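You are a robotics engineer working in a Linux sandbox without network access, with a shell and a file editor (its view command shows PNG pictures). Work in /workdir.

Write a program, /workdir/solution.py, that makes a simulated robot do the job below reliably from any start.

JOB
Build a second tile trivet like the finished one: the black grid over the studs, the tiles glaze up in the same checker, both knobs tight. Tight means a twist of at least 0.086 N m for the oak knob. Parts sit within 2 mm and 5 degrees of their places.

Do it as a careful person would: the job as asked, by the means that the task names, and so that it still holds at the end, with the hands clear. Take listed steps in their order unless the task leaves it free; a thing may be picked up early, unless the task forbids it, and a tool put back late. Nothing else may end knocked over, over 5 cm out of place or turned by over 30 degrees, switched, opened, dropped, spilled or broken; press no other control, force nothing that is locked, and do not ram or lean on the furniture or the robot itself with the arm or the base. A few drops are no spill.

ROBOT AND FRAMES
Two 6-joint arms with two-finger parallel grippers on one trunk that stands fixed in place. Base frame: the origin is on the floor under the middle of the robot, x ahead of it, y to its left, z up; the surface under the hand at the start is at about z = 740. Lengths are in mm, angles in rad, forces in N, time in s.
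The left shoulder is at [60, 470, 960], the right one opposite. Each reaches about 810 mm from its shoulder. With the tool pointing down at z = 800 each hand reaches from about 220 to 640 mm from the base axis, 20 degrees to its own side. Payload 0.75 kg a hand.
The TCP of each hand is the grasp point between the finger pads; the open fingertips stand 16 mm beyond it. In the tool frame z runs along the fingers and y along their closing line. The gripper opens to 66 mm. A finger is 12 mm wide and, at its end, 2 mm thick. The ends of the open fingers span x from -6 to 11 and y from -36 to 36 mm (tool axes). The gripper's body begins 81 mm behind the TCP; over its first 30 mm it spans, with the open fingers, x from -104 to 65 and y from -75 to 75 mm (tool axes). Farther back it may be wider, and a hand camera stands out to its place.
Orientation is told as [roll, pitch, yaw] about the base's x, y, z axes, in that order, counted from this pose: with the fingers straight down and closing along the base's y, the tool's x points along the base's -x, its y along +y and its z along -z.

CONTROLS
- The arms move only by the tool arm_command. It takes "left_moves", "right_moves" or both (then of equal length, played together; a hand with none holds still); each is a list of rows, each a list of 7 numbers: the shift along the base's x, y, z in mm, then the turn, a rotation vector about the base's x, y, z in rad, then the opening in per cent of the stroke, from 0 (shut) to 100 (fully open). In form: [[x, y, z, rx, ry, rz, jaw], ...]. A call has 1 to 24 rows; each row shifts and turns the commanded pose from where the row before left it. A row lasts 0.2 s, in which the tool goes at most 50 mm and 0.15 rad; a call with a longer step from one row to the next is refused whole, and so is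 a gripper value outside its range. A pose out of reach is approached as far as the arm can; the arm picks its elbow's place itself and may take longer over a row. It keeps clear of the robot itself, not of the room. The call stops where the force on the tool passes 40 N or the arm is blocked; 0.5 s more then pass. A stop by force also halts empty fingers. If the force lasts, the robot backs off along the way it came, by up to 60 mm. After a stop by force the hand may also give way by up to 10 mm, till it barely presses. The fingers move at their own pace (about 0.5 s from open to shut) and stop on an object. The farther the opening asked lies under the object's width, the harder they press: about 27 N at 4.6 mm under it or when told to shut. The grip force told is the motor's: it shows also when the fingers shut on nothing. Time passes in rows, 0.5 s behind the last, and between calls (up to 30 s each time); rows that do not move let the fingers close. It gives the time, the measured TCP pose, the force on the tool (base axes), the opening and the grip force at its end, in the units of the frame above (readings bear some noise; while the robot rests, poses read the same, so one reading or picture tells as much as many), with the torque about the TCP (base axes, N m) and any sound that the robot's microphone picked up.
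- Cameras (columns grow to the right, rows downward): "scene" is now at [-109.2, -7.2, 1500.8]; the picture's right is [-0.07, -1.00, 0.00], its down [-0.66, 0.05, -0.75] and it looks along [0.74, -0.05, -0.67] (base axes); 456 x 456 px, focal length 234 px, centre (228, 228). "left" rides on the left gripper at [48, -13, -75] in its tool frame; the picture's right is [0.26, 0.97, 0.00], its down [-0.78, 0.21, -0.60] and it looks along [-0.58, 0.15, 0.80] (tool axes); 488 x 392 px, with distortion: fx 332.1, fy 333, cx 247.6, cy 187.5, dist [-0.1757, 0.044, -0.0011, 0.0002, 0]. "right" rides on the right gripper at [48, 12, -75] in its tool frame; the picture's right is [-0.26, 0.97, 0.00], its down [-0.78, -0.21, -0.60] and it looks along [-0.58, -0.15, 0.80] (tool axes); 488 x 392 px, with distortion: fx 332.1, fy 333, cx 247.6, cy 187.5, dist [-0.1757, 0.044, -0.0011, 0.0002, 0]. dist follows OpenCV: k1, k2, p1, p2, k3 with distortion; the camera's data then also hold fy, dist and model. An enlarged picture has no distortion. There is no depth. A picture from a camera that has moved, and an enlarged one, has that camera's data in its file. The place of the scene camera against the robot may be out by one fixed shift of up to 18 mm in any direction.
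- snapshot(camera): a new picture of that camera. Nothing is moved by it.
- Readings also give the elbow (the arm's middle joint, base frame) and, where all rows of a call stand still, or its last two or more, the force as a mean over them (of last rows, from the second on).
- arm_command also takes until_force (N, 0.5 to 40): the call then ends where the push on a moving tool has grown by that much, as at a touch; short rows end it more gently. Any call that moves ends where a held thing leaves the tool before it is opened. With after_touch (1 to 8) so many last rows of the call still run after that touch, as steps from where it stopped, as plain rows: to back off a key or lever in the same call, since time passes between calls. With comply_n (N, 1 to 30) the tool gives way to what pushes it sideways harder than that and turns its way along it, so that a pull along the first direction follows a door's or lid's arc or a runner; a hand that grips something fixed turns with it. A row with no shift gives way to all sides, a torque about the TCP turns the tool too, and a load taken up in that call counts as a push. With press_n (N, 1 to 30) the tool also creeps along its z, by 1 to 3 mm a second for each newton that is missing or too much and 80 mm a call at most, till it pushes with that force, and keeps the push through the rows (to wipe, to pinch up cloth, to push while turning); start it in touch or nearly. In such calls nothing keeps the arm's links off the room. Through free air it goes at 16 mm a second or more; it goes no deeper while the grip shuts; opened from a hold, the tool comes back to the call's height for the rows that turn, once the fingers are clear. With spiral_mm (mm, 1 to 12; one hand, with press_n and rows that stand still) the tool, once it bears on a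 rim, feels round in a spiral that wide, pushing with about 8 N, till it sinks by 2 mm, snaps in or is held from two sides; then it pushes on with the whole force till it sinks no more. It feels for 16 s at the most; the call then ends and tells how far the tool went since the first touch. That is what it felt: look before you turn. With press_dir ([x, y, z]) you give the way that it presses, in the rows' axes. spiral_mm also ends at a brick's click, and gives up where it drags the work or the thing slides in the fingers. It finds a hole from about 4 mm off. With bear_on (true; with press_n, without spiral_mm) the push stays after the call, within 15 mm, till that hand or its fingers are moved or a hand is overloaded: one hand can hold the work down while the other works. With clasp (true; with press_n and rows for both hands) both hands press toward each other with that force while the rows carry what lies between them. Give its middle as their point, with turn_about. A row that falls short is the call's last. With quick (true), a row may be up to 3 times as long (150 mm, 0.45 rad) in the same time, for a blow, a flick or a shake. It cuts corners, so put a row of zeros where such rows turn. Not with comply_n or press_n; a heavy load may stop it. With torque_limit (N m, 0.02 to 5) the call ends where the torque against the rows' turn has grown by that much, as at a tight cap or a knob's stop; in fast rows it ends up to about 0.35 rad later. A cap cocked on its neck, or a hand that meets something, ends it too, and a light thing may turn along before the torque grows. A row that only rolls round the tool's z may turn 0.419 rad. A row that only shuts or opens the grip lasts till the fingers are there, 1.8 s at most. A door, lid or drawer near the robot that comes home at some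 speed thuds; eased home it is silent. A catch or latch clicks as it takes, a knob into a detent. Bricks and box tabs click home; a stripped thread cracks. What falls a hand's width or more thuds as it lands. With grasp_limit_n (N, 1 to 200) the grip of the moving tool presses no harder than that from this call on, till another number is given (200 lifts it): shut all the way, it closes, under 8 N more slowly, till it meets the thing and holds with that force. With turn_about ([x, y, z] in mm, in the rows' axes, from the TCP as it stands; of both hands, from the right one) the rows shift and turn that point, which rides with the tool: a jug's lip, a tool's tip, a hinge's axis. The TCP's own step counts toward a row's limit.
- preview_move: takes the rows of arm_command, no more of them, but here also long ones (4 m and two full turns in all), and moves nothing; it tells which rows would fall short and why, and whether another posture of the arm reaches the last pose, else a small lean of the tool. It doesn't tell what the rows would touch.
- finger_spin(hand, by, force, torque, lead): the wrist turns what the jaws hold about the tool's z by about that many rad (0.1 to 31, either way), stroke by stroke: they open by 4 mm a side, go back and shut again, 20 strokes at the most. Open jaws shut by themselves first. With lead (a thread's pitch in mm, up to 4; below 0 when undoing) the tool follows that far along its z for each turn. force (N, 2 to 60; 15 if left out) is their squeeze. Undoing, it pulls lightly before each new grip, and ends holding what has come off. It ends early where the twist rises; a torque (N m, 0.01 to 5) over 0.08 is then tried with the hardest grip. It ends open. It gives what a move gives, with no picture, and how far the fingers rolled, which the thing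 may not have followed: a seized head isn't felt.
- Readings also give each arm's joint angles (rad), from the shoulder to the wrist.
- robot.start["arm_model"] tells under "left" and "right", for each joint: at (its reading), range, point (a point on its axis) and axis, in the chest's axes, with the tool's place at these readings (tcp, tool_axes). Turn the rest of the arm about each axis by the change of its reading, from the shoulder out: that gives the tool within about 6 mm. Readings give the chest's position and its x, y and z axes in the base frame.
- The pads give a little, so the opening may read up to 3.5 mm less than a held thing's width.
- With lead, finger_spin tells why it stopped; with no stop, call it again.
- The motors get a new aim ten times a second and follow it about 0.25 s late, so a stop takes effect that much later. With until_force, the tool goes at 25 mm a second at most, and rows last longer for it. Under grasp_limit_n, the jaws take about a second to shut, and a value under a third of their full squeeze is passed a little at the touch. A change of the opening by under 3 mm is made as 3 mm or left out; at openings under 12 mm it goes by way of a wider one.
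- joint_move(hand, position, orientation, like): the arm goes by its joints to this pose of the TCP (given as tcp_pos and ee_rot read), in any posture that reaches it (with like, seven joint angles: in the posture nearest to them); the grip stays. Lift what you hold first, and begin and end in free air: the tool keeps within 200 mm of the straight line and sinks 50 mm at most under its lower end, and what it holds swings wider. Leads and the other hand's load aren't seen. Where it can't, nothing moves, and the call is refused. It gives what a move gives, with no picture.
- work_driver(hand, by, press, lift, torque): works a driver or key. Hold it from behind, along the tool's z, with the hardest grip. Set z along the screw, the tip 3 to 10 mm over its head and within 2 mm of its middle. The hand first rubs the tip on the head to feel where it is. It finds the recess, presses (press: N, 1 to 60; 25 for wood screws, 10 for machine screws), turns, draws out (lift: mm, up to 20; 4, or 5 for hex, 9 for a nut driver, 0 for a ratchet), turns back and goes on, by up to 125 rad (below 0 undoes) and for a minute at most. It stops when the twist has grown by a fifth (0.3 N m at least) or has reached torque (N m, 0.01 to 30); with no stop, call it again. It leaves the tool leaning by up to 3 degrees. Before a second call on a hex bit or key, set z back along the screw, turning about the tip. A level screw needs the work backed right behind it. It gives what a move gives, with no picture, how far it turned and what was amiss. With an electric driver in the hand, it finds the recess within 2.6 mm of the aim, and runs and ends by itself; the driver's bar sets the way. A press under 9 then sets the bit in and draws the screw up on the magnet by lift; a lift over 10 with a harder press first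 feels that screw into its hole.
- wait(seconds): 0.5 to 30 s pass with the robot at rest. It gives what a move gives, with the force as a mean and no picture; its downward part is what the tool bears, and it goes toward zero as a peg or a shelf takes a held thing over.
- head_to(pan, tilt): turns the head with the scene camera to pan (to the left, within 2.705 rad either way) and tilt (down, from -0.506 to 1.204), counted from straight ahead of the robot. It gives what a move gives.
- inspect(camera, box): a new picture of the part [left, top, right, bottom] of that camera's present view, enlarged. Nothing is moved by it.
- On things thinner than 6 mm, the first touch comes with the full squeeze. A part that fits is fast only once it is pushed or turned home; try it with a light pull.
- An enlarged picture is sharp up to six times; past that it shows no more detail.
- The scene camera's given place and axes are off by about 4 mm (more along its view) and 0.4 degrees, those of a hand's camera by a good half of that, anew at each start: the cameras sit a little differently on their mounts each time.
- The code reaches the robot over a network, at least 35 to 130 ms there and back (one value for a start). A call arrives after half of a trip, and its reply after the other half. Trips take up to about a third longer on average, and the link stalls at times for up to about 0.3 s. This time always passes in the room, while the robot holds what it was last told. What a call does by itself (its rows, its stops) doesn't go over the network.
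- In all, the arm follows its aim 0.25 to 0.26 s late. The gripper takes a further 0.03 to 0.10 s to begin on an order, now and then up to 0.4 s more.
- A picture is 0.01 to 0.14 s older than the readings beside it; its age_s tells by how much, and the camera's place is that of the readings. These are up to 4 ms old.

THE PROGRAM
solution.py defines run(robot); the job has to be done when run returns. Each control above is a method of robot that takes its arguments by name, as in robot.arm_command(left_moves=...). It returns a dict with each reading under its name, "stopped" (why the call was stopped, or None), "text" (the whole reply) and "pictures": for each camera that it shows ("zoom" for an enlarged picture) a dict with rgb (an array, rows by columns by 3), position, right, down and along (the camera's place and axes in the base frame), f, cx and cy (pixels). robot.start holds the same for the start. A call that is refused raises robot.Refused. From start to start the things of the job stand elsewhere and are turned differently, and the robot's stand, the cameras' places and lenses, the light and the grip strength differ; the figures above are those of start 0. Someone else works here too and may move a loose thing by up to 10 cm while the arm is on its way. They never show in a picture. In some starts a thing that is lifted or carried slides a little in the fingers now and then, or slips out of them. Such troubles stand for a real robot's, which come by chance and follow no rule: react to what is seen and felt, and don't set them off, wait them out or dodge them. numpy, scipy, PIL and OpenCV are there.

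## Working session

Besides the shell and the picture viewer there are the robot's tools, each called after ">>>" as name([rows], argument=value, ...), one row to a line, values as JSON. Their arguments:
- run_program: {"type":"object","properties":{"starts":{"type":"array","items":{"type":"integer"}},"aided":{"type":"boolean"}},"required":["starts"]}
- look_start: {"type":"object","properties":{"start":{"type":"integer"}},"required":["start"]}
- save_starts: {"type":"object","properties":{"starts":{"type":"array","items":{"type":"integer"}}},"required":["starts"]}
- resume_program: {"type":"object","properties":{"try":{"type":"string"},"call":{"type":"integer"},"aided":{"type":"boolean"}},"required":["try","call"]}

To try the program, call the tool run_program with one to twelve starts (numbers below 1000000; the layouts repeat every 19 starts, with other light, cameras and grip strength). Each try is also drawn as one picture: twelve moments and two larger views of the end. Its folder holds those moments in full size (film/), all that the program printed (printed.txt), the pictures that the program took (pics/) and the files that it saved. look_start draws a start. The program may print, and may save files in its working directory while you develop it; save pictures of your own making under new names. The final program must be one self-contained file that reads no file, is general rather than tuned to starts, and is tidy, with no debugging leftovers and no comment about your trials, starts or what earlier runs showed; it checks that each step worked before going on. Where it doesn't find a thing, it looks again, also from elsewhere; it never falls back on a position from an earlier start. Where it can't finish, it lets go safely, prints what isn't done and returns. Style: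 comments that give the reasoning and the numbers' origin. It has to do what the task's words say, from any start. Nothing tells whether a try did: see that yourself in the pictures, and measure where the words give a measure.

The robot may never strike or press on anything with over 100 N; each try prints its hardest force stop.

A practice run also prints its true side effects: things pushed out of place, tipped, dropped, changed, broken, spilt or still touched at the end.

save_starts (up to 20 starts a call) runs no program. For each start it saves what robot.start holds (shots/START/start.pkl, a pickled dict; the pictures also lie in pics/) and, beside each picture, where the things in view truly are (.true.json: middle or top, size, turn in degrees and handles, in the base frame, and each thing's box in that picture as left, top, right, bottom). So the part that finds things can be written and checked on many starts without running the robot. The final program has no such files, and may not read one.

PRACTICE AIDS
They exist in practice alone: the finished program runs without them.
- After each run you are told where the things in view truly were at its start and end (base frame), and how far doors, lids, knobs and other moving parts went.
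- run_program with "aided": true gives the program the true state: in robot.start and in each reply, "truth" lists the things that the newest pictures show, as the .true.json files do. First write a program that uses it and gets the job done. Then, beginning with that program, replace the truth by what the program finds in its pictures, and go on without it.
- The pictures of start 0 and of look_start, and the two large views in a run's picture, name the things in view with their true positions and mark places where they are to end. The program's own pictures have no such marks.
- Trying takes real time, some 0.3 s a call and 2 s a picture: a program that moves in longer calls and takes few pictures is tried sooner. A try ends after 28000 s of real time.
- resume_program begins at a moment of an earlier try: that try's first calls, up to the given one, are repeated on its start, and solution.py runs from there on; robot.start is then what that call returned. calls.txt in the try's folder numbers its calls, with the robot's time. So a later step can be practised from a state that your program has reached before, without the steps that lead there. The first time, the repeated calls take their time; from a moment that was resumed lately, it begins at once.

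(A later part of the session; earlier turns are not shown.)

```bash
cd /workdir; cat dev/c_view.py dev/d_belief.py
```

```text
# ---------------------------------------------------------------- pictures

OUT_OF_VIEW = -1.0      # the support of a fit where too little of the shape shows to tell


class View:
    """One picture with its lens."""

    def __init__(self, picture):
        axes = np.array([picture['right'], picture['down'], picture['along']]).T
        self.told = pose(picture['position'], square_up(axes))
        self.focal = np.array([picture['f'], picture.get('fy', picture['f'])])
        self.centre = np.array([picture['cx'], picture['cy']]) - 0.5   # OpenCV counts from pixel middles
        self.lens = picture.get('dist')
        self.colour = cv2.GaussianBlur(picture['rgb'].astype(np.float32), (0, 0), 0.7)
        self.log = np.log(self.colour + 10)     # the 10 keeps the grain of black things small
        self.free = np.zeros(self.colour.shape[:2], np.uint8)
        self.free[3:-3, 3:-3] = 1

    def pixels(self, points):
        depth = np.maximum(points[..., 2], 1.0)
        x, y = points[..., 0] / depth, points[..., 1] / depth
        if self.lens is not None:
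            k1, k2, p1, p2, k3 = self.lens
            r = x * x + y * y
            gain = 1 + r * (k1 + r * (k2 + r * k3))
            x, y = (x * gain + 2 * p1 * x * y + p2 * (r + 2 * x * x),
                    y * gain + 2 * p2 * x * y + p1 * (r + 2 * y * y))
        return np.clip(np.stack([x, y], -1) * self.focal + self.centre, -9000, 9000)

    def cover(self, points, margin):
        """Leave out what a convex thing with these corners covers."""
        hull = cv2.convexHull(self.pixels(points).round().astype(np.int32))
        cv2.fillConvexPoly(self.free, hull, 0)
        cv2.polylines(self.free, [hull], True, 0, 2 * margin)


def sample(image, pixels, method=cv2.INTER_LINEAR):
    """The image at a table of pixels."""
    return cv2.remap(image, pixels.astype(np.float32), None, method, borderMode=cv2.BORDER_REPLICATE)


def difference(step):
    """The size of a step in colour. Hue counts more than brightness, which shadows change too."""
    grey = step.mean(-1, keepdims=True)
    return norm(grey + 2.5 * (step - grey))


class Outline:
    """What a camera should see of a shape that stands at the pose T in the camera's frame."""

    def __init__(self, view, shape, T, others):
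        eye = inv(T)[:3, 3]
        points, tangent, out, rim, own = shape.outline(eye)
        shown = ~shape.hides(points, eye, own)
        for other, place in others:
            into = inv(place) @ T
            shown &= ~other.hides(apply(into, points), apply(into, eye))
        self.lever, tangent, out = (v[shown] @ T[:3, :3].T for v in (points, tangent, out))
        self.rim = rim[shown]
        points = self.lever + T[:3, 3]
        self.pixels = view.pixels(points)
        lens = np.stack([view.pixels(points + 0.01 * way) - self.pixels for way in np.eye(3)], -1) / 0.01
        self.tangent = unit(np.einsum('nij,nj->ni', lens, tangent))
        self.normal = self.tangent @ [[0, 1], [-1, 0]]
        self.normal *= np.sign(np.einsum('ni,nij,nj->n', self.normal, lens, out))[:, None]
        pull = np.einsum('ni,nij->nj', self.normal, lens)
        self.slope = np.c_[pull, np.cross(self.lever, pull)]   # pixels outward per unit of twist


def contrast(view, shape, pixels, normal, rim, reach):
    """For each trial (a row of pixels), how well its edges part the shape from its surroundings."""
    low = np.clip(pixels.min((0, 1)) - 3 * reach, 0, np.array(view.free.shape[::-1]) - 1).astype(int)
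    high = np.maximum(pixels.max((0, 1)) + 3 * reach, low + 1).astype(int)
    image = view.log[low[1]:high[1], low[0]:high[0]]
    image = cv2.GaussianBlur(image if shape.tint is None else image @ np.float32(shape.tint), (0, 0), reach / 3)
    step = sample(image, pixels - low - reach * normal) - sample(image, pixels - low + reach * normal)
    score = np.tanh(difference(step) / 0.2) if shape.tint is None else np.tanh(step / 0.4) * rim
    return (score * sample(view.free, pixels, cv2.INTER_NEAREST)).mean(1)


def search(view, shape, T, spread, others):
    """A rough pose: try many poses within the spread, keep the best, narrow down, and repeat."""
    random = np.random.default_rng(0)
    root = np.linalg.cholesky(spread)
    mean, width = np.zeros(6), 1.3 * np.eye(6)
    for _ in range(12):
        centre = nudged(T, root @ mean)
        seen = Outline(view, shape, centre, others)
        if len(seen.pixels) < 8:
            break
        doubt = np.median(norm(seen.slope @ root @ width))
        if doubt < 1.0:
            break
        trials = mean + random.standard_normal((500, 6)) @ width.T
        twists = (trials - mean) @ root.T
        few = slice(None, None, 1 + len(seen.pixels) // 160)
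        points = seen.lever[few] @ rot(-twists[:, 3:]) + (centre[:3, 3] + twists[:, :3])[:, None]
        reach = np.clip(0.7 * doubt, 2.0, max(2.0, 0.3 * shape.narrowest * view.focal[0] / T[2, 3]))
        score = contrast(view, shape, view.pixels(points), seen.normal[few], seen.rim[few], reach)
        best = trials[np.argsort(0.004 * dot(trials, trials) - score)[:30]]
        mean, width = best.mean(0), np.linalg.cholesky(np.cov(best.T) + 0.05 * width @ width.T)
    return nudged(T, root @ mean)


def find_edges(view, shape, seen, reach):
    """Along each sample's normal: how far off the likeliest edge lies, and how much it counts."""
    steps = np.arange(-2 * reach - 1, 2 * reach + 1.1, 0.5)
    line = seen.pixels[:, None] + steps[:, None] * seen.normal[:, None]
    profile = sum(sample(view.colour, line + k * seen.tangent[:, None], cv2.INTER_CUBIC)
                  for k in (-3, -1.5, 0, 1.5, 3)) / 5
    strength = difference(profile[:, 2:] - profile[:, :-2])
    before, here, after = strength[:, :-2], strength[:, 1:-1], strength[:, 2:]
    # Grain makes steps of about 2 levels a pixel; from 10 on an edge is a plain one.
    worth = (here >= before) * (here > after) * here ** 2 / (here ** 2 + 6.0 ** 2)
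    if shape.tint is not None:
        tinted = np.log(np.maximum(profile, 0) + 10) @ shape.tint
        # The tint falls across the shape's outline, but hardly across a shadow's.
        worth *= np.where(seen.rim[:, None], np.clip((tinted[:, :-4] - tinted[:, 4:]) / 0.05, 0.2, 1.0), 1.0)
    rows = np.arange(len(worth))
    k = (worth * np.exp(-0.5 * (steps[2:-2] / reach) ** 2)).argmax(1)
    a, b, c = before[rows, k], here[rows, k], after[rows, k]
    offset = steps[k + 2] + np.clip(0.25 * (a - c) / np.minimum(a - 2 * b + c, -1e-6), -0.25, 0.25)
    free = sample(view.free, seen.pixels[:, None], cv2.INTER_NEAREST)[:, 0] > 0
    return offset, worth[rows, k] * free, free


def match(view, shape, T, spread, others):
    """Fit a shape's edges to a picture, starting from the pose T with the covariance spread.

    Gives the pose, its covariance and its support: the share of the outline in view that lies on edges.
    """
    fitted, prior = search(view, shape, T, spread, others), np.linalg.inv(spread)
    for reach in (3.0, 3.0, 2.0, 1.5, 1.5):
        seen = Outline(view, shape, fitted, others)
        if len(seen.pixels) < 12:
            return T, spread, OUT_OF_VIEW
        offset, worth, free = find_edges(view, shape, seen, reach)
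        if free.sum() < 12:
            return T, spread, OUT_OF_VIEW
        # A crease is a soft change of shade, less sure than a silhouette. Samples on one edge share
        # their errors, so that many of them count as about 30 with half a pixel of noise each.
        weight = np.where(seen.rim, 1.0, 0.25) * free
        trust = worth * weight * min(1.0, 30 / free.sum()) / 0.5 ** 2
        twist, back = np.zeros(6), twist_between(fitted, T)
        for _ in range(4):
            miss = offset - seen.slope @ twist
            weighted = seen.slope.T * (trust / (1 + (miss / (0.4 * reach)) ** 2))
            information = weighted @ seen.slope + prior
            twist = np.linalg.solve(information, weighted @ offset + prior @ back)
        fitted = nudged(fitted, twist)
    near = abs(miss) < max(1.0, 0.5 * view.focal[0] / fitted[2, 3])     # the shapes are true to half a mm
    support = np.average(np.minimum(2 * worth, 1) * near, weights=weight)
    return fitted, np.linalg.inv(information), support


Sighting = namedtuple('Sighting', 'shape pose support')


def try_pose(view, eye, shape, T, sigmas, others=()):
    """Match a shape near the pose T in the picture of a camera at eye; all in the base frame."""
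    into = inv(eye)
    turn = np.kron(np.eye(2), into[:3, :3])
    fitted, _, support = match(view, shape, into @ T, turn @ np.diag(np.square(sigmas)) @ turn.T,
                               [(other.shape, into @ other.pose) for other in others])
    return Sighting(shape, eye @ fitted, support)


def tipped(angle, count, period=2 * np.pi):
    """Axes that are tipped over by an angle, in so many directions."""
    return [rot(UP * period * k / count) @ rot(LEFT * angle) for k in range(count)]


# Ways to stand, the likeliest first: the axes to try, the doubt in their tilt and yaw, and a bonus.
# A knob stands on its stem, rocks on its dome, or lies on the rims of its head and stem.
KNOB_STANCES = [([np.eye(3)], 0.005, 0.01, 0.18), (tipped(np.pi, 1), 0.1, 0.01, 0.03), (tipped(1.3, 8), 0.12, 0.25, 0.0)]
# A tile lies flat or leans from a board to the table; once it has fallen, it may stand on edge or lean steeply.
TILE_STANCES = [(tipped(0, 3, QUARTER), 0.005, 0.2, 0.07), (tipped(0.3, 12), 0.1, 0.2, 0.0),
                (tipped(QUARTER, 6, np.pi), 0.01, 0.2, 0.03), (tipped(0.7, 12) + tipped(1.15, 12), 0.15, 0.2, -0.04)]


def best_stance(view, eye, shape, stances, middles, others=(), doubt=4.0, judge=lambda seen: seen):
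    """Find how a tile or knob stands whose middle lies within about so many mm of one of these points."""
    tries = []
    for group, tilt, yaw, bonus in stances:
        for start in (pose(middle, axes) @ pose(-centre_of(shape)) for middle in middles for axes in group):
            seen = try_pose(view, eye, shape, start, lying(doubt, yaw, doubt, tilt), others)
            if tilt_of(seen.pose) >= 0.6 * tilt_of(start):      # else it is an earlier stance again
                seen = judge(seen)
                tries.append((seen.support + bonus, seen))
        score, best = max(tries, key=lambda entry: entry[0])
        if score > 0.93:
            break
    return best


def stances_of(shape):
    return KNOB_STANCES if shape is KNOB_SHAPE else TILE_STANCES


def centre_of(shape):
    return UP * (KNOB_TOP if shape is KNOB_SHAPE else TILE_TOP) / 2


def middle_of(part):
    return apply(part.pose, centre_of(part.shape))


def facing(part, way):
    """A tile's outline is the same either way up: this is the one with its glaze toward that way."""
    if part.shape is KNOB_SHAPE or part.pose[:3, 2] @ way > 0:
        return part
    return part._replace(pose=part.pose @ pose(UP * TILE_TOP, rot(LEFT * np.pi)))


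def upright(part):
    """Whether a part can go to its place in one grasp: the hand leans by half a radian at the most."""
    return tilt_of(part.pose) < 0.55


# ---------------------------------------------------------------- what is known where

class Belief:
    """A Kalman filter over the errors of all frames: the arms' joints, the cameras and the parts.

    Every picture of a part ties that part to a camera, so that the joints' offsets, which put a
    hand several degrees off its readings, come out along with the places of the parts.
    """

    def __init__(self):
        self.frames, self.cov = [], np.zeros((0, 0))

    def add(self, frame, sigmas):
        """Enter a frame; gives the place of its errors in the filter."""
        self.frames.append(frame)
        self.cov = np.pad(self.cov, (0, len(sigmas)))
        span = slice(len(self.cov) - len(sigmas), len(self.cov))
        self.blur(span, sigmas)
        return span

    def blur(self, span, sigmas, keep=1.0):
        """Add doubt to some errors, after keeping only a share of what they were."""
        self.cov[span] *= keep
        self.cov[:, span] *= keep
        self.cov[span, span] += np.diag(np.square(sigmas))

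    def relation(self, camera, part):
        """The part's pose in the camera's frame, and how the errors twist it."""
        C, T = camera.pose, part.pose
        shift, turn = np.split(part.motion() - camera.motion(), 2)
        back = C[:3, :3].T
        return inv(C) @ T, np.vstack([back @ (shift - skew(T[:3, 3]) @ turn), back @ turn])

    def measure(self, camera, part, fitted, fitted_cov):
        """Take over a fit that was made with this filter's own spread as its prior."""
        _, slope = self.relation(camera, part)
        spread = slope @ self.cov @ slope.T
        gain = self.cov @ slope.T @ np.linalg.inv(spread)
        for _ in range(3):      # a large correction is not quite linear
            errors = gain @ twist_between(inv(camera.pose) @ part.pose, fitted)
            for frame in self.frames:
                frame.correct(errors[frame.span])
        self.cov -= gain @ (spread - fitted_cov) @ gain.T
        self.cov = (self.cov + self.cov.T) / 2


class Body:
    """A camera or a part: a frame that stands in the room or rides on another."""

    def __init__(self, belief, local, sigmas, parent=None, shape=None):
        self.belief, self.local, self.parent, self.shape = belief, local, parent, shape
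        self.span = belief.add(self, sigmas)

    @property
    def pose(self):
        return self.local if self.parent is None else self.parent.pose @ self.local

    @property
    def position(self):
        return self.pose[:3, 3]

    def correct(self, twist):
        self.local = nudged(self.local, twist)

    def motion(self):
        """How each error in the filter shifts (at the base's origin) and turns this frame."""
        if self.parent is None:
            axes, motion = np.eye(3), np.zeros((6, len(self.belief.cov)))
        else:
            axes, motion = self.parent.pose[:3, :3], self.parent.motion()
        motion[:, self.span] = np.block([[axes, skew(self.position) @ axes], [0 * axes, axes]])
        return motion

    def put(self, T, sigmas, parent=None):
        """Start anew from the pose T, riding on parent; the sigmas count in the parent's axes."""
        self.parent, self.local = parent, T if parent is None else inv(parent.pose) @ T
        self.belief.blur(self.span, sigmas, keep=0.0)

    def loosen(self, sigmas):
        self.belief.blur(self.span, sigmas)

    def fit(self, view, camera, others=()):
        """Match this part in a picture, where the others may hide it; nothing is taken over yet."""
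        T, slope = self.belief.relation(camera, self)
        blockers = [(other.shape, inv(camera.pose) @ other.pose) for other in others if other is not self]
        return match(view, self.shape, T, slope @ self.belief.cov @ slope.T, blockers)

    def see(self, view, camera, others=(), needed=0.55):
        """Match this part in a picture and take the fit over, if enough of the outline lies on edges."""
        fitted, cov, self.support = self.fit(view, camera, others)
        if self.support >= needed:
            self.belief.measure(camera, self, fitted, cov)
        return self.support >= needed


def lying(shift, yaw, height=0.3, tilt=0.002):
    """The sigmas of something that lies on a level surface."""
    return [shift, shift, height, tilt, tilt, yaw]
```

```bash
cd /workdir; cat dev/e_arm.py
```

```text
# ---------------------------------------------------------------- an arm

JOINTS = [0, 1, 3, 4, 5, 6]     # the readings list a seventh joint that never moves
OPEN, WRIST = 66.0, 200.0       # the jaws' stroke; from the wrist's middle to the TCP
# Friction lets each motor's aim move by about so much (rad) to either side before its joint follows.
PLAY = np.array([2.5, 11.0, 7.0, 1.5, 1.5, 1.5]) / 1000
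# Mid-way through that play, the aim lies about so far from the joint, which the arm's weight pulls down.
SAG = np.array([0.0, -15.0, -6.0, 0.0, 0.0, 0.0]) / 1000
# The share of a joint's error (rad) that changes with the posture.
PASSING = np.array([1.5, 2.5, 2.5, 3.0, 3.0, 3.0]) / 1000


class Trouble(Exception):
    """A step did not work."""


class Arm:
    """One arm with its gripper and camera. Poses are true ones, as far as the filter knows them."""

    def __init__(self, robot, belief, side):
        self.robot, self.belief, self.side = robot, belief, side
        model, chest = robot.start['arm_model'][side], np.array(robot.start['chest position'])
        self.zero, self.limits = np.array(model['at'])[JOINTS], np.array(model['range'])[JOINTS]
        self.pivots, self.axes = np.array(model['point'])[JOINTS] + chest, unit(np.array(model['axis'])[JOINTS])
        self.home = pose(model['tcp'] + chest, square_up(np.array(model['tool_axes']).T))
        self.sense = np.sign(self.axes[5] @ self.home[:3, 2])       # the two arms mirror each other
        self.steady, self.passing = np.zeros(6), np.zeros(6)
        self.span = belief.add(self, np.r_[[0.03] * 6, PASSING])
        self.joints = self.zero
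        # The elbow is kept 0.4 rad short of straight, and the wrist bent, away from the singular postures.
        self.usable = self.limits + (0.1, -0.1)
        self.usable[1, 1] += 0.06
        self.usable[2, 0], self.usable[4, 0] = 0.6, 0.25
        self.read(robot.start)
        self.aim, self.heading = self.joints.copy(), np.zeros(6)
        self.sag = SAG
        self.jaw = OPEN
        self.mount = inv(self.reading) @ View(robot.start['pictures'][side]).told
        self.camera = Body(belief, self.mount, [2.0] * 3 + [0.003] * 3, self)

    # ---- kinematics

    def forward(self, joints):
        """The tool's pose, and its twist for a turn of each joint."""
        T, axes, pivots = np.eye(4), [], []
        for axis, pivot, turn in zip(self.axes, self.pivots, rot(self.axes * (joints - self.zero)[:, None])):
            axes.append(T[:3, :3] @ axis)
            pivots.append(apply(T, pivot))
            T = T @ pose(pivot - turn @ pivot, turn)
        T = T @ self.home
        return T, np.hstack([np.cross(axes, T[:3, 3] - pivots), axes]).T

    def inverse(self, T, near):
        """The joints next to near that bring the tool to T; None where there are none."""
        joints = np.array(near, float)
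        for _ in range(40):
            at, slope = self.forward(joints)
            step = np.linalg.lstsq(slope, twist_between(at, T), rcond=1e-7)[0]
            joints += step * min(1.0, 0.4 / max(abs(step).max(), 1e-12))
            if abs(step).max() < 1e-5:
                return joints if norm(twist_between(at, T)) < 0.1 else None
        return None

    def posture(self, T):
        """The readings at which the tool truly stands at T, elbow up; None where it can't."""
        wrist = apply(T, -WRIST * UP) - self.pivots[1]
        if norm(wrist) > 600:
            return None
        seed = self.zero.copy()
        seed[0] += self.axes[0, 2] * wrap(bearing(wrist) - bearing(self.pivots[4] - self.pivots[1]))
        at, slope = self.forward(seed)
        seed[5] += slope[5, 5] * wrap(bearing(T[:3, 1]) - bearing(at[:3, 1]))
        joints = self.inverse(T, seed)
        if joints is None:
            return None
        joints = wrap(joints - self.offsets)
        return joints if self.margins(joints).min() > 0 else None

    def margins(self, joints):
        return np.minimum(joints - self.usable[:, 0], self.usable[:, 1] - joints)

    def strain(self, *poses):
        """How awkward the worst of these poses is: near 0 with room to spare, 1 at a limit."""
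        worst = 0.0
        for T in poses:
            joints = self.posture(T)
            if joints is None:
                return np.inf
            worst = max(worst, np.exp(-self.margins(joints) / 0.15).sum())
        return worst

    def stood_back(self, T, distance):
        """T shifted toward the camera's side, so that the camera looks at T's place slantwise; less far if need be."""
        back = unit(T[:3, 0] * (1, 1, 0))
        options = [nudged(T, np.r_[back * distance * share, 0, 0, 0]) for share in (1.0, 0.7, 0.4)]
        return next((T for T in options if self.strain(T) < 0.8), T)

    # ---- as a frame in the filter

    @property
    def offsets(self):
        return self.steady + self.passing

    @property
    def pose(self):
        return self.forward(self.joints + self.offsets)[0]

    @property
    def position(self):
        return self.pose[:3, 3]

    def correct(self, errors):
        self.steady, self.passing = self.steady + errors[:6], self.passing + errors[6:]

    def motion(self):
        T, slope = self.forward(self.joints + self.offsets)
        slope[:3] += skew(T[:3, 3]) @ slope[3:]
        motion = np.zeros((6, len(self.belief.cov)))
        motion[:, self.span] = np.hstack([slope, slope])
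        return motion

    # ---- readings and pictures

    def read(self, reply):
        side = self.side
        self.width, self.force = reply[side + '_width'], np.array(reply[side + '_ft_force'])
        self.moment = np.array(reply[side + '_moment'])
        axes = Rotation.from_euler('xyz', reply[side + '_ee_rot']).as_matrix() @ FINGERS_DOWN
        self.take_reading(pose(reply[side + '_tcp_pos'], axes), np.array(reply[side + '_joint angles'])[JOINTS])

    def take_reading(self, T, rough):
        # The pose is told more finely than the joints are.
        joints = self.inverse(T, rough)
        joints = rough if joints is None else joints
        way = norm(joints - self.joints)
        keep = np.exp(-way / 0.8 - 0.04 * min(1.0, way / 0.003))
        self.passing *= keep
        self.belief.blur(slice(self.span.start + 6, self.span.stop), PASSING * np.sqrt(1 - keep ** 2), keep)
        self.reading, self.joints = T, joints

    def look(self, calibrate=False):
        """A new picture, less what the fingers cover. To calibrate, the fingers place the camera first."""
        view = View(self.robot.snapshot(camera=self.side)['pictures'][self.side])
        self.take_reading(view.told @ inv(self.mount), self.joints)
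        if calibrate:
            T, slope = self.belief.relation(self.camera, self)
            fitted, cov, support = match(view, fingers_shape(self.width), T, slope @ self.belief.cov @ slope.T, [])
            if support > 0.6:
                self.belief.measure(self.camera, self, fitted, cov)
        for side in (-1, 1):
            finger = [finger_section(self.width, side, back) for back in (0, 15, 30, 45, 55, 62)]
            knuckle = [(x, side * (self.width / 2 + y), z) for x in (-25, 0, 27) for y in (4, 20, 45)
                       for z in (-30, -50)]
            for corners in (np.vstack(finger), knuckle):
                view.cover(apply(inv(self.camera.local), corners), 4)
        return view

    # ---- moving

    def send(self, twists, **options):
        """One call of the arm. Gives why it stopped, if it did."""
        rows = [[*map(float, twist), 100 * self.jaw / OPEN] for twist in twists]
        reply = self.robot.arm_command(**{self.side + '_moves': rows}, **options)
        self.read(reply)
        if reply['stopped'] or 'press_n' in options:       # then the robot has set the motors' aim by itself
            self.aim, self.heading = self.joints + self.sag, np.zeros(6)
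        return reply['stopped']

    def steer(self, aims, **options):
        """Take the motors' aim through these postures, a row each. Gives why it stopped, if it did."""
        poses = [self.forward(aim)[0] for aim in [self.aim, *aims]]
        rows = [twist_between(a, b) for a, b in zip(poses, poses[1:])]
        self.aim = aims[-1]
        stops = (self.send(rows[first:first + 24], **options) for first in range(0, len(rows), 24))
        return next(filter(None, stops), None)

    def follow(self, way):
        """Run through postures. The aim leads each joint by its play, whichever way it turns."""
        aims, last = [], self.joints
        for joints in way:
            turning = abs(joints - last) > (0.0015 if len(way) == 1 else 0.0003)
            self.heading = np.where(turning, np.sign(joints - last), self.heading)
            lead = self.sag + self.heading * PLAY
            if not aims:
                aims.append(np.where(turning, last + lead, self.aim))
            aims.append(np.where(turning, joints + lead, aims[-1]))
            last = np.where(turning, joints, last)
        stopped = self.steer(aims)
        if stopped:
            raise Trouble(f'the {self.side} arm stopped: {stopped}')

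    def way_through(self, poses, pace):
        """Postures along straight lines through these poses, so many mm (or 1/300 rad) a row."""
        way, start, joints = [], self.pose, self.joints + self.offsets
        for T in poses:
            twist = twist_between(start, T)
            count = int(max(norm(twist[:3]), 300 * norm(twist[3:])) / pace) + 1
            for k in range(count):
                joints = self.inverse(nudged(start, twist * (k + 1) / count), joints)
                if joints is None or self.margins(joints - self.offsets).min() < -0.25:
                    raise Trouble(f'the {self.side} arm does not reach')
                way.append(joints - self.offsets)
            start = T
        return way

    def push(self, poses, pace):
        """Go through poses that may lie inside things: the soft joints then press with 1.4 N a mm."""
        self.follow(self.way_through(poses, pace))

    def arrive(self, way):
        """Follow a way through free air, and learn from the miss how far the joints sag here."""
        moved = abs(way[-1] - self.joints) > 0.0015
        self.follow(way)
        self.sag = np.clip(self.sag + 0.6 * moved * (way[-1] - self.joints), -0.05, 0.05)

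    def move(self, T, pace=25.0):
        self.arrive(self.way_through([T], pace))

    def settle(self, T, within, lever=40.0, tries=6):
        """Move to T again and again, till points so far from the fingers are within so many mm."""
        for attempt in range(tries + 1):
            miss = twist_between(self.pose @ pose(FINGERTIP), T @ pose(FINGERTIP))
            if max(norm(miss[:2]) + lever * abs(miss[5]), abs(miss[2]) / 1.5) < within:
                return True
            if attempt < tries:
                self.move(T, 12.0)
                if self.force[2] > 20:      # friction alone shows as 8 N at the most
                    raise Trouble('the hand has come down on something')
        return False

    def travel(self, T, height):
        """Rise till the TCP is at this height, swing over by the joints, and end at T or right above it."""
        here, goal = self.pose, raised(T, max(0.0, height - T[2, 3]))
        start, end = raised(here, max(0.0, height - here[2, 3])), self.posture(goal)
        if end is None:
            raise Trouble(f'the {self.side} arm does not reach')
        way = self.way_through([start], 20.0)
        first = way[-1]
        sweep = self.forward(first)[1] @ (end - first)
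        count = int(max(norm(sweep[:3]) / 22, norm(goal[:3, 3] - start[:3, 3]) / 22, abs(end - first).sum() / 0.11)) + 1
        for share in np.arange(1, count + 1) / count:
            joints = first + share * (end - first) + self.offsets
            at = self.forward(joints)[0]
            level = self.inverse(raised(at, (1 - share) * start[2, 3] + share * goal[2, 3] - at[2, 3]), joints)
            way.append((joints if level is None else level) - self.offsets)
        self.arrive(way)

    @property
    def wrist(self):
        """How far the last joint is turned, counted about the tool's z."""
        return self.sense * self.joints[5]

    def roll(self, angle, **options):
        """Turn the last joint alone, by 0.145 rad a row at the most. Gives why it stopped, if it did."""
        turn = np.r_[np.zeros(5), self.sense * angle]
        return self.steer(np.linspace(self.aim, self.aim + turn, int(abs(angle) / 0.145) + 2)[1:], **options)

    def twist(self):
        """The torque of the last joint (N m), as a mean of a few readings."""
        readings = []
        for _ in range(3):
            self.read(self.robot.wait(seconds=0.5))
            readings.append(-self.moment @ self.reading[:3, 2])
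        return np.mean(readings)

    def grip(self, opening):
        self.jaw = opening
        self.send([np.zeros(6)])

    def relax(self):
        """Take back whatever push the motors' aim still holds."""
        self.heading = np.zeros(6)
        self.steer(np.linspace(self.aim, self.joints + self.sag, 3)[1:])

    def park(self):
        """Go up, and then to the arm's own side, out of the head camera's way."""
        spot = pose((300, np.sign(self.pivots[0, 1]) * 450, 1100), FINGERS_DOWN)
        if self.reading[2, 3] < TABLE + 150:
            self.send([np.r_[UP * 25, 0, 0, 0]] * int((TABLE + 175 - self.reading[2, 3]) / 25))
        if norm(self.reading[:3, 3] - spot[:3, 3]) > 30:
            like = np.zeros(7)
            like[JOINTS] = self.posture(spot)
            self.read(self.robot.joint_move(hand=self.side, position=spot[:3, 3].tolist(),
                                            orientation=[0.0, 0.0, 0.0], like=like.tolist()))
            self.aim, self.heading, self.sag = self.inverse(spot, self.joints), np.zeros(6), SAG
```

```bash
cd /workdir; cat dev/f_survey.py; cat dev/x_inject.py; cat fn.sh; cat build.sh
```

```text
# ---------------------------------------------------------------- the table, seen from the head

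CELL = 2.0      # mm, of the plan views; they span all that the arms reach and the finished trivet
PLAN = np.stack(np.meshgrid(np.arange(170, 940, CELL), np.arange(-720, 660, CELL), indexing='ij'), -1)


def ramp(value, low, high):
    return np.clip((value - low) / (high - low), 0, 1).astype(np.float32)


def plate_gap(T, points):
    """How far points lie outside the outline of a plinth or grid at T, seen from above."""
    local = abs((points[..., :2] - T[:2, 3]) @ rot(UP * yaw_of(T))[:2, :2])
    return np.minimum((local - BODY / 2).max(-1), (local - (LENGTH / 2, TAB / 2)).max(-1))


def pocket_pose(T, pocket):
    return T @ pose((PITCH * pocket[0], PITCH * pocket[1], 0))


def look_up(image, points):
    """A plan view's values under these points."""
    return sample(image, ((points[:, :2] - PLAN[0, 0]) / CELL)[None, :, ::-1])[0]


def peaks(score, least, apart):
    """The cells of the plan that beat all others within so many mm, the best first."""
    left, found = np.where(score > least, score, 0), []
    while left.max() > 0 and len(found) < 40:
        found.append(np.unravel_index(left.argmax(), left.shape))
        left[norm(PLAN - PLAN[found[-1]]) < apart] = 0
    return found


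def distinct(sightings):
    """The best first, and without second finds of one part."""
    kept = []
    for seen in sorted(sightings, key=lambda seen: -seen.support):
        if all(norm(middle_of(seen) - middle_of(other)) > 22 for other in kept):
            kept.append(seen)
    return kept


def patch(radius):
    """The points of a square of cells round the origin."""
    steps = np.arange(-radius, radius + 1, CELL)
    return np.stack(np.meshgrid(steps, steps, indexing='ij'), -1)


def stands_out(image, inside, outside):
    kernel = inside / inside.sum() - outside / outside.sum()
    return cv2.filter2D(image, -1, kernel.astype(np.float32))


class Colours:
    """A picture's colours, as logarithms against the grey of the table, which is seen at the given spots.

    On that scale green less blue is 1.05 for the plinth, 0.85 for a knob, 0.5 for a tile's bare
    underside and 0.35 for a board; green less red is 0.4 for a green tile; the grid's brightness
    is -1.8, and a cream tile differs from the table by 0.1 at the most.
    """

    def __init__(self, view, camera, spots):
        self.view, self.camera = view, camera
        pixels = self.pixels(np.pad(spots, ((0, 0), (0, 1)), constant_values=TABLE))[None, ::5]
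        table = sample(view.log, pixels)[sample(view.free, pixels, cv2.INTER_NEAREST) > 0]
        table = table if len(table) else view.log.reshape(-1, 3)
        self.log = view.log - np.median(table[table[:, 2] >= np.percentile(table[:, 2], 55)], 0)
        self.orange, self.green = self.log @ np.float32(ORANGE), self.log @ np.float32(GREEN)
        self.bright = self.log[..., 1].copy()

    def pixels(self, points):
        return self.view.pixels(apply(inv(self.camera.pose), points))

    def kinds(self, points, slack=0.0):
        """Which of a table of points show each material. Slack allows for sheen and for light from the wood nearby."""
        orange, green, bright = (sample(image, self.pixels(points)) for image in (self.orange, self.green, self.bright))
        return {'green': (green > 0.15 - slack) & (bright > -1.3 - 2 * slack) & (orange > -0.15 - slack),
                'cream': (abs(orange) < 0.22 + slack) & (abs(green) < 0.12 + slack / 2) & (bright > -0.5 - 4 * slack),
                'clay': (abs(orange - 0.5) < 0.15 + slack) & (green < -0.1), 'oak': orange > 0.65}

    def colour_at(self, T, height, radius=10):
        """The material that fills a square so high over the pose T; None if it is mixed."""
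        kinds = self.kinds(apply(T @ pose(UP * height), np.pad(patch(radius), ((0, 0), (0, 0), (0, 1)))))
        return next((kind for kind, mask in kinds.items() if mask.mean() > 0.82), None)


def glazed(tile, pictures, others):
    """Give a tile that was found by its outline the glaze and the upper side that explain its faces best.

    Pockets and corners of boards have such outlines too, so the support falls by what stays unexplained or hidden.
    """
    steps = np.linspace(-0.4, 0.4, 5)
    block = np.stack(np.meshgrid(steps, steps, steps), -1).reshape(-1, 3)
    options = [(shape, colour, side) for colour, shape in TILE_SHAPES.items() for side in (1, -1)]
    explained, shown, whole = np.zeros(len(options)), 1e-6, 0.0
    for picture in pictures:
        eye = picture.camera.position
        ray = unit(apply(inv(tile.pose), eye) - centre_of(tile.shape))
        normals = np.sign(ray) * np.eye(3)      # of the three faces that show
        local = (block * (1 - abs(normals[:, None])) + normals[:, None] / 2) * (TILE, TILE, TILE_TOP)
        points = apply(tile.pose, local + centre_of(tile.shape))
        weights = (abs(ray) * (TILE_TOP, TILE_TOP, TILE))[:, None] * np.ones(len(block))
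        whole += weights.sum()
        for other in others:
            into = inv(other.pose)
            weights *= ~other.shape.hides(apply(into, points.reshape(-1, 3)), apply(into, eye)).reshape(3, -1)
        kinds = picture.kinds(points, 0.1)
        explained += [(weights[:2] * kinds[colour][:2]).sum() + weights[2] @ kinds[colour if side * ray[2] > 0 else 'clay'][2]
                      for _, colour, side in options]
        shown += weights.sum()
    shape, _, side = options[explained.argmax()]
    doubt = max(0.0, 0.75 - explained.max() / shown) + max(0.0, 0.7 - shown / whole)
    return Sighting(shape, facing(tile, side * tile.pose[:3, 2]).pose, tile.support - doubt)


def plausible(part, others):
    """Cut the support of a pose that sinks into the table or the other things, or hangs in the air."""
    corners = apply(part.pose, np.vstack(part.shape.corners))
    points = ((corners + corners[:, None]) / 2).reshape(-1, 3)
    height = points[:, 2].min() - TABLE
    # A part may lie on the grid as well as in its pockets, so the grid counts as a tolerance only.
    gap = min(other.shape.gap(apply(inv(other.pose), points)) for other in others if other.shape.tint != BLACK)
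    sunk, hanging = -min(height + 3, gap) - 3, min(height - BOARD, gap - GRID_TOP) - 3
    return part._replace(support=part.support - 0.05 * max(0.0, sunk, hanging))


class Survey(Colours):
    """What one wide, sharp picture of the head camera shows."""

    def __init__(self, view, camera):
        super().__init__(view, camera, PLAN[(abs(PLAN - (510, 0)) < (190, 500)).all(-1)])
        orange, green, bright = (self.plan(cv2.GaussianBlur(image, (0, 0), 1.5), 0)
                                 for image in (self.orange, self.green, self.bright))
        self.bare = (abs(orange) < 0.18) & (abs(green) < 0.12) & (bright > -0.7)
        # The table begins where most of the strip ahead of the robot has its colour for 20 mm on end.
        share = (self.bare & (bright > -0.2))[:, abs(PLAN[0, :, 1]) < 300].mean(1)
        self.edge = PLAN[np.argmax(np.minimum.reduce([share[k:k - 10] for k in range(10)]) > 0.5), 0, 0]

    def plan(self, image, height, shift=np.eye(4)):
        """The image as seen from above, true for what lies so high over the table."""
        return sample(image, self.pixels(apply(shift, np.dstack([PLAN, np.full(PLAN.shape[:2], TABLE + height)]))))

    def table_near(self, point):
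        return PLAN[self.bare & (PLAN[..., 0] > self.edge + 10) & (norm(PLAN - point[:2]) < 180)]

    def plates(self, likeness, height, pockets, least):
        """Rough poses at which the outline of a plinth or grid fits a colour, the best first."""
        image, points, yaws = self.plan(likeness, height), patch(150), np.radians(np.arange(0, 180, 4))
        scores = []
        for yaw in yaws:
            local = points @ rot(UP * yaw)[:2, :2]
            gap = plate_gap(np.eye(4), local)
            hole = pockets & (abs(wrap(local, PITCH)).max(-1) < POCKET / 2) & (abs(local).max(-1) < BODY / 2)
            scores.append(stands_out(image, (gap < 0) & ~hole, hole | (abs(gap - 12) < 8)))
        return [flat_pose(*PLAN[cell], TABLE, yaws[np.argmax([score[cell] for score in scores])])
                for cell in peaks(np.max(scores, 0), least, 150)]

    def plinths(self):
        return self.plates(ramp(self.orange, 0.5, 0.75), PLINTH_TOP / 2, False, 0.55)

    def grids(self):
        return self.plates(ramp(self.bright, -0.9, -1.4), RAILS + GRID_TOP / 2, True, 0.35)

    def candidates(self, score, least, taken):
        """The peaks of a score that lie on the table and off the plates in taken (pose, margin)."""
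        score[PLAN[..., 0] < self.edge] = 0
        for T, margin in taken:
            score[plate_gap(T, PLAN) < margin] = 0
        return [PLAN[cell] for cell in peaks(score, least, 28)]

    def tiles(self, taken):
        # Cream is a little brighter or a little yellower than the bare table round it.
        smooth = cv2.GaussianBlur(self.log, (0, 0), 1.5)
        warm, bare = self.plan(smooth @ np.float32([1.0, 0.0, -0.6]), 18), self.bare.astype(np.float32)
        table = self.plan(smooth @ np.float32([1.0, 0.0, -0.6]), 0)
        warm -= cv2.GaussianBlur(table * bare, (0, 0), 25) / (cv2.GaussianBlur(bare, (0, 0), 25) + 0.01)
        orange, green = (self.plan(smooth @ np.float32(tint), 18) for tint in (ORANGE, GREEN))
        likeness = {'green': ramp(green, 0.1, 0.25),
                    'cream': (0.5 + 0.5 * ramp(warm, 0.01, 0.04)) * ramp(orange, 0.25, 0.18) * ramp(abs(green), 0.15, 0.08)}
        distance, found, least = norm(patch(44)), [], {'green': 0.5, 'cream': 0.68}
        for colour, image in likeness.items():
            score = stands_out(image, distance < 17, abs(distance - 36) < 7)
            for spot in self.candidates(score, 0.3, taken):
                if self.colour_at(flat_pose(*spot, TABLE, 0), 18) == colour:
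                    seen = best_stance(self.view, self.camera.pose, TILE_SHAPES[colour], TILE_STANCES[:2], [np.r_[spot, TABLE + 14]])
                    if (seen.support > least[colour] and upright(seen) and 2 < middle_of(seen)[2] - TABLE < 32
                            and self.colour_at(seen.pose, TILE_TOP, 16) == colour):
                        found.append(seen)
        return distinct(found)

    def knobs(self, taken):
        distance = norm(patch(40))
        score = stands_out(self.plan(ramp(self.orange, 0.5, 0.75), 22), distance < 15, abs(distance - 33) < 6)
        found = [best_stance(self.view, self.camera.pose, KNOB_SHAPE, KNOB_STANCES, [np.r_[spot, TABLE + 20]])
                 for spot in self.candidates(score, 0.55, taken)]
        return distinct(seen for seen in found if seen.support > 0.6)

    def changes(self, before, shift, known):
        """Points at which a part has come to lie, or has gone, since an earlier survey; but for the known parts.

        The shift takes the trivet back to where it stood then.
        """
        unexplained = np.ones(self.bright.shape, np.float32)
        for part in known:
            corners = self.pixels(apply(part.pose, np.vstack(part.shape.corners)))
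            cv2.fillConvexPoly(unexplained, cv2.convexHull(corners.round().astype(np.int32)), 0)
        steps = [difference(self.plan(self.log, 25) - before.plan(before.log, 25, T)) for T in (np.eye(4), shift)]
        # Grain and soft shadows stay under 0.15; a thing that has been nudged leaves only thin lines.
        changed = ramp(np.minimum(*steps), 0.1, 0.25) * self.plan(cv2.erode(unexplained, np.ones((5, 5))), 25)
        score = cv2.GaussianBlur(cv2.morphologyEx(changed, cv2.MORPH_OPEN, np.ones((4, 4))), (0, 0), 6)
        score *= score == cv2.dilate(score, np.ones((9, 9)))
        return [np.r_[spot, TABLE + 25] for spot in self.candidates(score, 0.2, [])]

    def along_ray(self, point, heights):
        """The head tells depth poorly: what it sees at a point may lie at these heights over the table as well."""
        ray = point - self.camera.position
        return [point + ray * (TABLE + height - point[2]) / ray[2] for height in heights]

    def room(self, plinth, tiles):
        """For each cell, how far off the nearest thing but the plinth is (below 0 inside one)."""
        bare, eye = self.bare | (PLAN[..., 0] < self.edge + 6), self.camera.position
        for height in np.linspace(0, PLINTH_TOP + TILE_TOP, 5):      # the plinth hides some table behind it
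            bare |= plate_gap(plinth, PLAN + (eye[:2] - PLAN) * height / (eye[2] - TABLE)) < 5
        bare = cv2.morphologyEx(bare.astype(np.uint8), cv2.MORPH_CLOSE, np.ones((4, 4), np.uint8))
        for tile in tiles:
            bare[norm(PLAN - tile.pose[:2, 3]) < 0.65 * TILE] = 0
        gaps = [cv2.distanceTransform(side, cv2.DIST_L2, 5) * CELL for side in (bare, 1 - bare)]
        return gaps[0] - gaps[1]


def joined(pieces):
    """Pictures side by side, each brought to the exposure of the one before."""
    whole = pieces[0].astype(np.float32)
    for piece in pieces[1:]:
        gain = np.median((whole[:, -3:].mean(1) + 1) / (piece[:, :3].mean(1) + 1), 0)
        whole = np.hstack([whole, piece * gain.astype(np.float32)])
    return whole


class Head:
    """The scene camera. It is aimed once, so that its errors stay the same."""

    def __init__(self, robot, belief):
        self.robot = robot
        robot.head_to(pan=0.0, tilt=0.95)       # puts the near half of the table mid-picture
        self.wide = View(robot.snapshot(camera='scene')['pictures']['scene'])
        self.camera = Body(belief, self.wide.told, [10.0] * 3 + [0.007] * 3)

    def look(self, points, focal):
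        """A picture that holds these points, pieced together from enlarged ones of this focal length."""
        size = len(self.wide.colour)
        side = max(int(size * self.wide.focal[0] / focal), size // 6)
        pixels = np.clip(self.wide.pixels(apply(inv(self.camera.pose), points)), 0, size)
        counts = np.clip(np.ceil(np.ptp(pixels, axis=0) / side), 1, size // side).astype(int)
        left, top = np.clip((pixels.min(0) + pixels.max(0) - counts * side) / 2, 0, size - counts * side)
        pieces = [[self.robot.inspect(camera='scene', box=[u, v, u + side, v + side])['pictures']['zoom']
                   for u in range(int(left), int(left) + counts[0] * side, side)]
                  for v in range(int(top), int(top) + counts[1] * side, side)]
        rows = [joined([piece['rgb'] for piece in row]).swapaxes(0, 1) for row in pieces]
        return View(dict(pieces[0][0], rgb=joined(rows).swapaxes(0, 1)))

    def survey(self):
        corners = [(*PLAN[i, j], TABLE) for i in (0, -1) for j in (0, -1)]
        return Survey(self.look(corners, 900), self.camera)



LOG['most'] = 1500; LOG['cpu'] = 900
_carry = Job.carry
def carry(s, plate, place, height):
    rng = LOG.setdefault('rng', np.random.default_rng(int(abs(s.robot.start['left_tcp_pos'][0]) * 10) + SEED))
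    knob = s.held.part.shape is KNOB_SHAPE; kind = 'k' if knob else 't'
    if LOG.setdefault(kind, 0) < (1 if knob else 3) and rng.random() < (0.8 if knob else 0.35):
        LOG[kind] += 1; arm = s.held.arm
        T = s.tool_for(raised(plate.pose @ place, height)); u = rng.uniform(0.35, 1.0)
        a, b = arm.posture(raised(arm.pose, max(0, T[2, 3] - arm.position[2]))), arm.posture(T)
        if a is not None and b is not None:
            M = arm.forward(a + u * (b - a) + arm.offsets)[0]; M = raised(M, T[2, 3] - M[2, 3])
            if arm.posture(M) is not None:
                arm.travel(M, M[2, 3])
                if rng.random() < 0.6:
                    for sg in rng.permutation([-1, 1]):
                        T2 = raised(M, 6) @ pose(axes=rot(LEFT * sg * rng.uniform(0.2, 0.6)))
                        if T2[2, 2] < -0.7 and arm.strain(T2) < 2: arm.move(T2); break
                say('INJECT', name(s.held.part.shape), show(s.held.part.pose))
                arm.grip(arm.width + 16); arm.move(raised(arm.pose, 25)); arm.grip(0)
                raise Trouble('injected drop')
    return _carry(s, plate, place, height)
Job.carry = carry
SEED = 0
show () 
{ 
    awk -v a=$2 -v b=$3 '$1>=a && $1<=b' runs/$1/log.txt | sed 's/  */ /g' | cut -c1-${4:-130}
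}
#!/bin/bash
cd /workdir
if [ "$1" = final ]; then cat dev/[a-h]_*.py > solution.py; else
{ cat dev/[a-h]_*.py; python -c "
import pickle;print('MODEL =',repr(pickle.load(open('shots/0/start.pkl','rb'))['arm_model']))"; cat dev/z_log.py $1; } > solution.py; fi
python -m py_compile solution.py && wc -l solution.py
```

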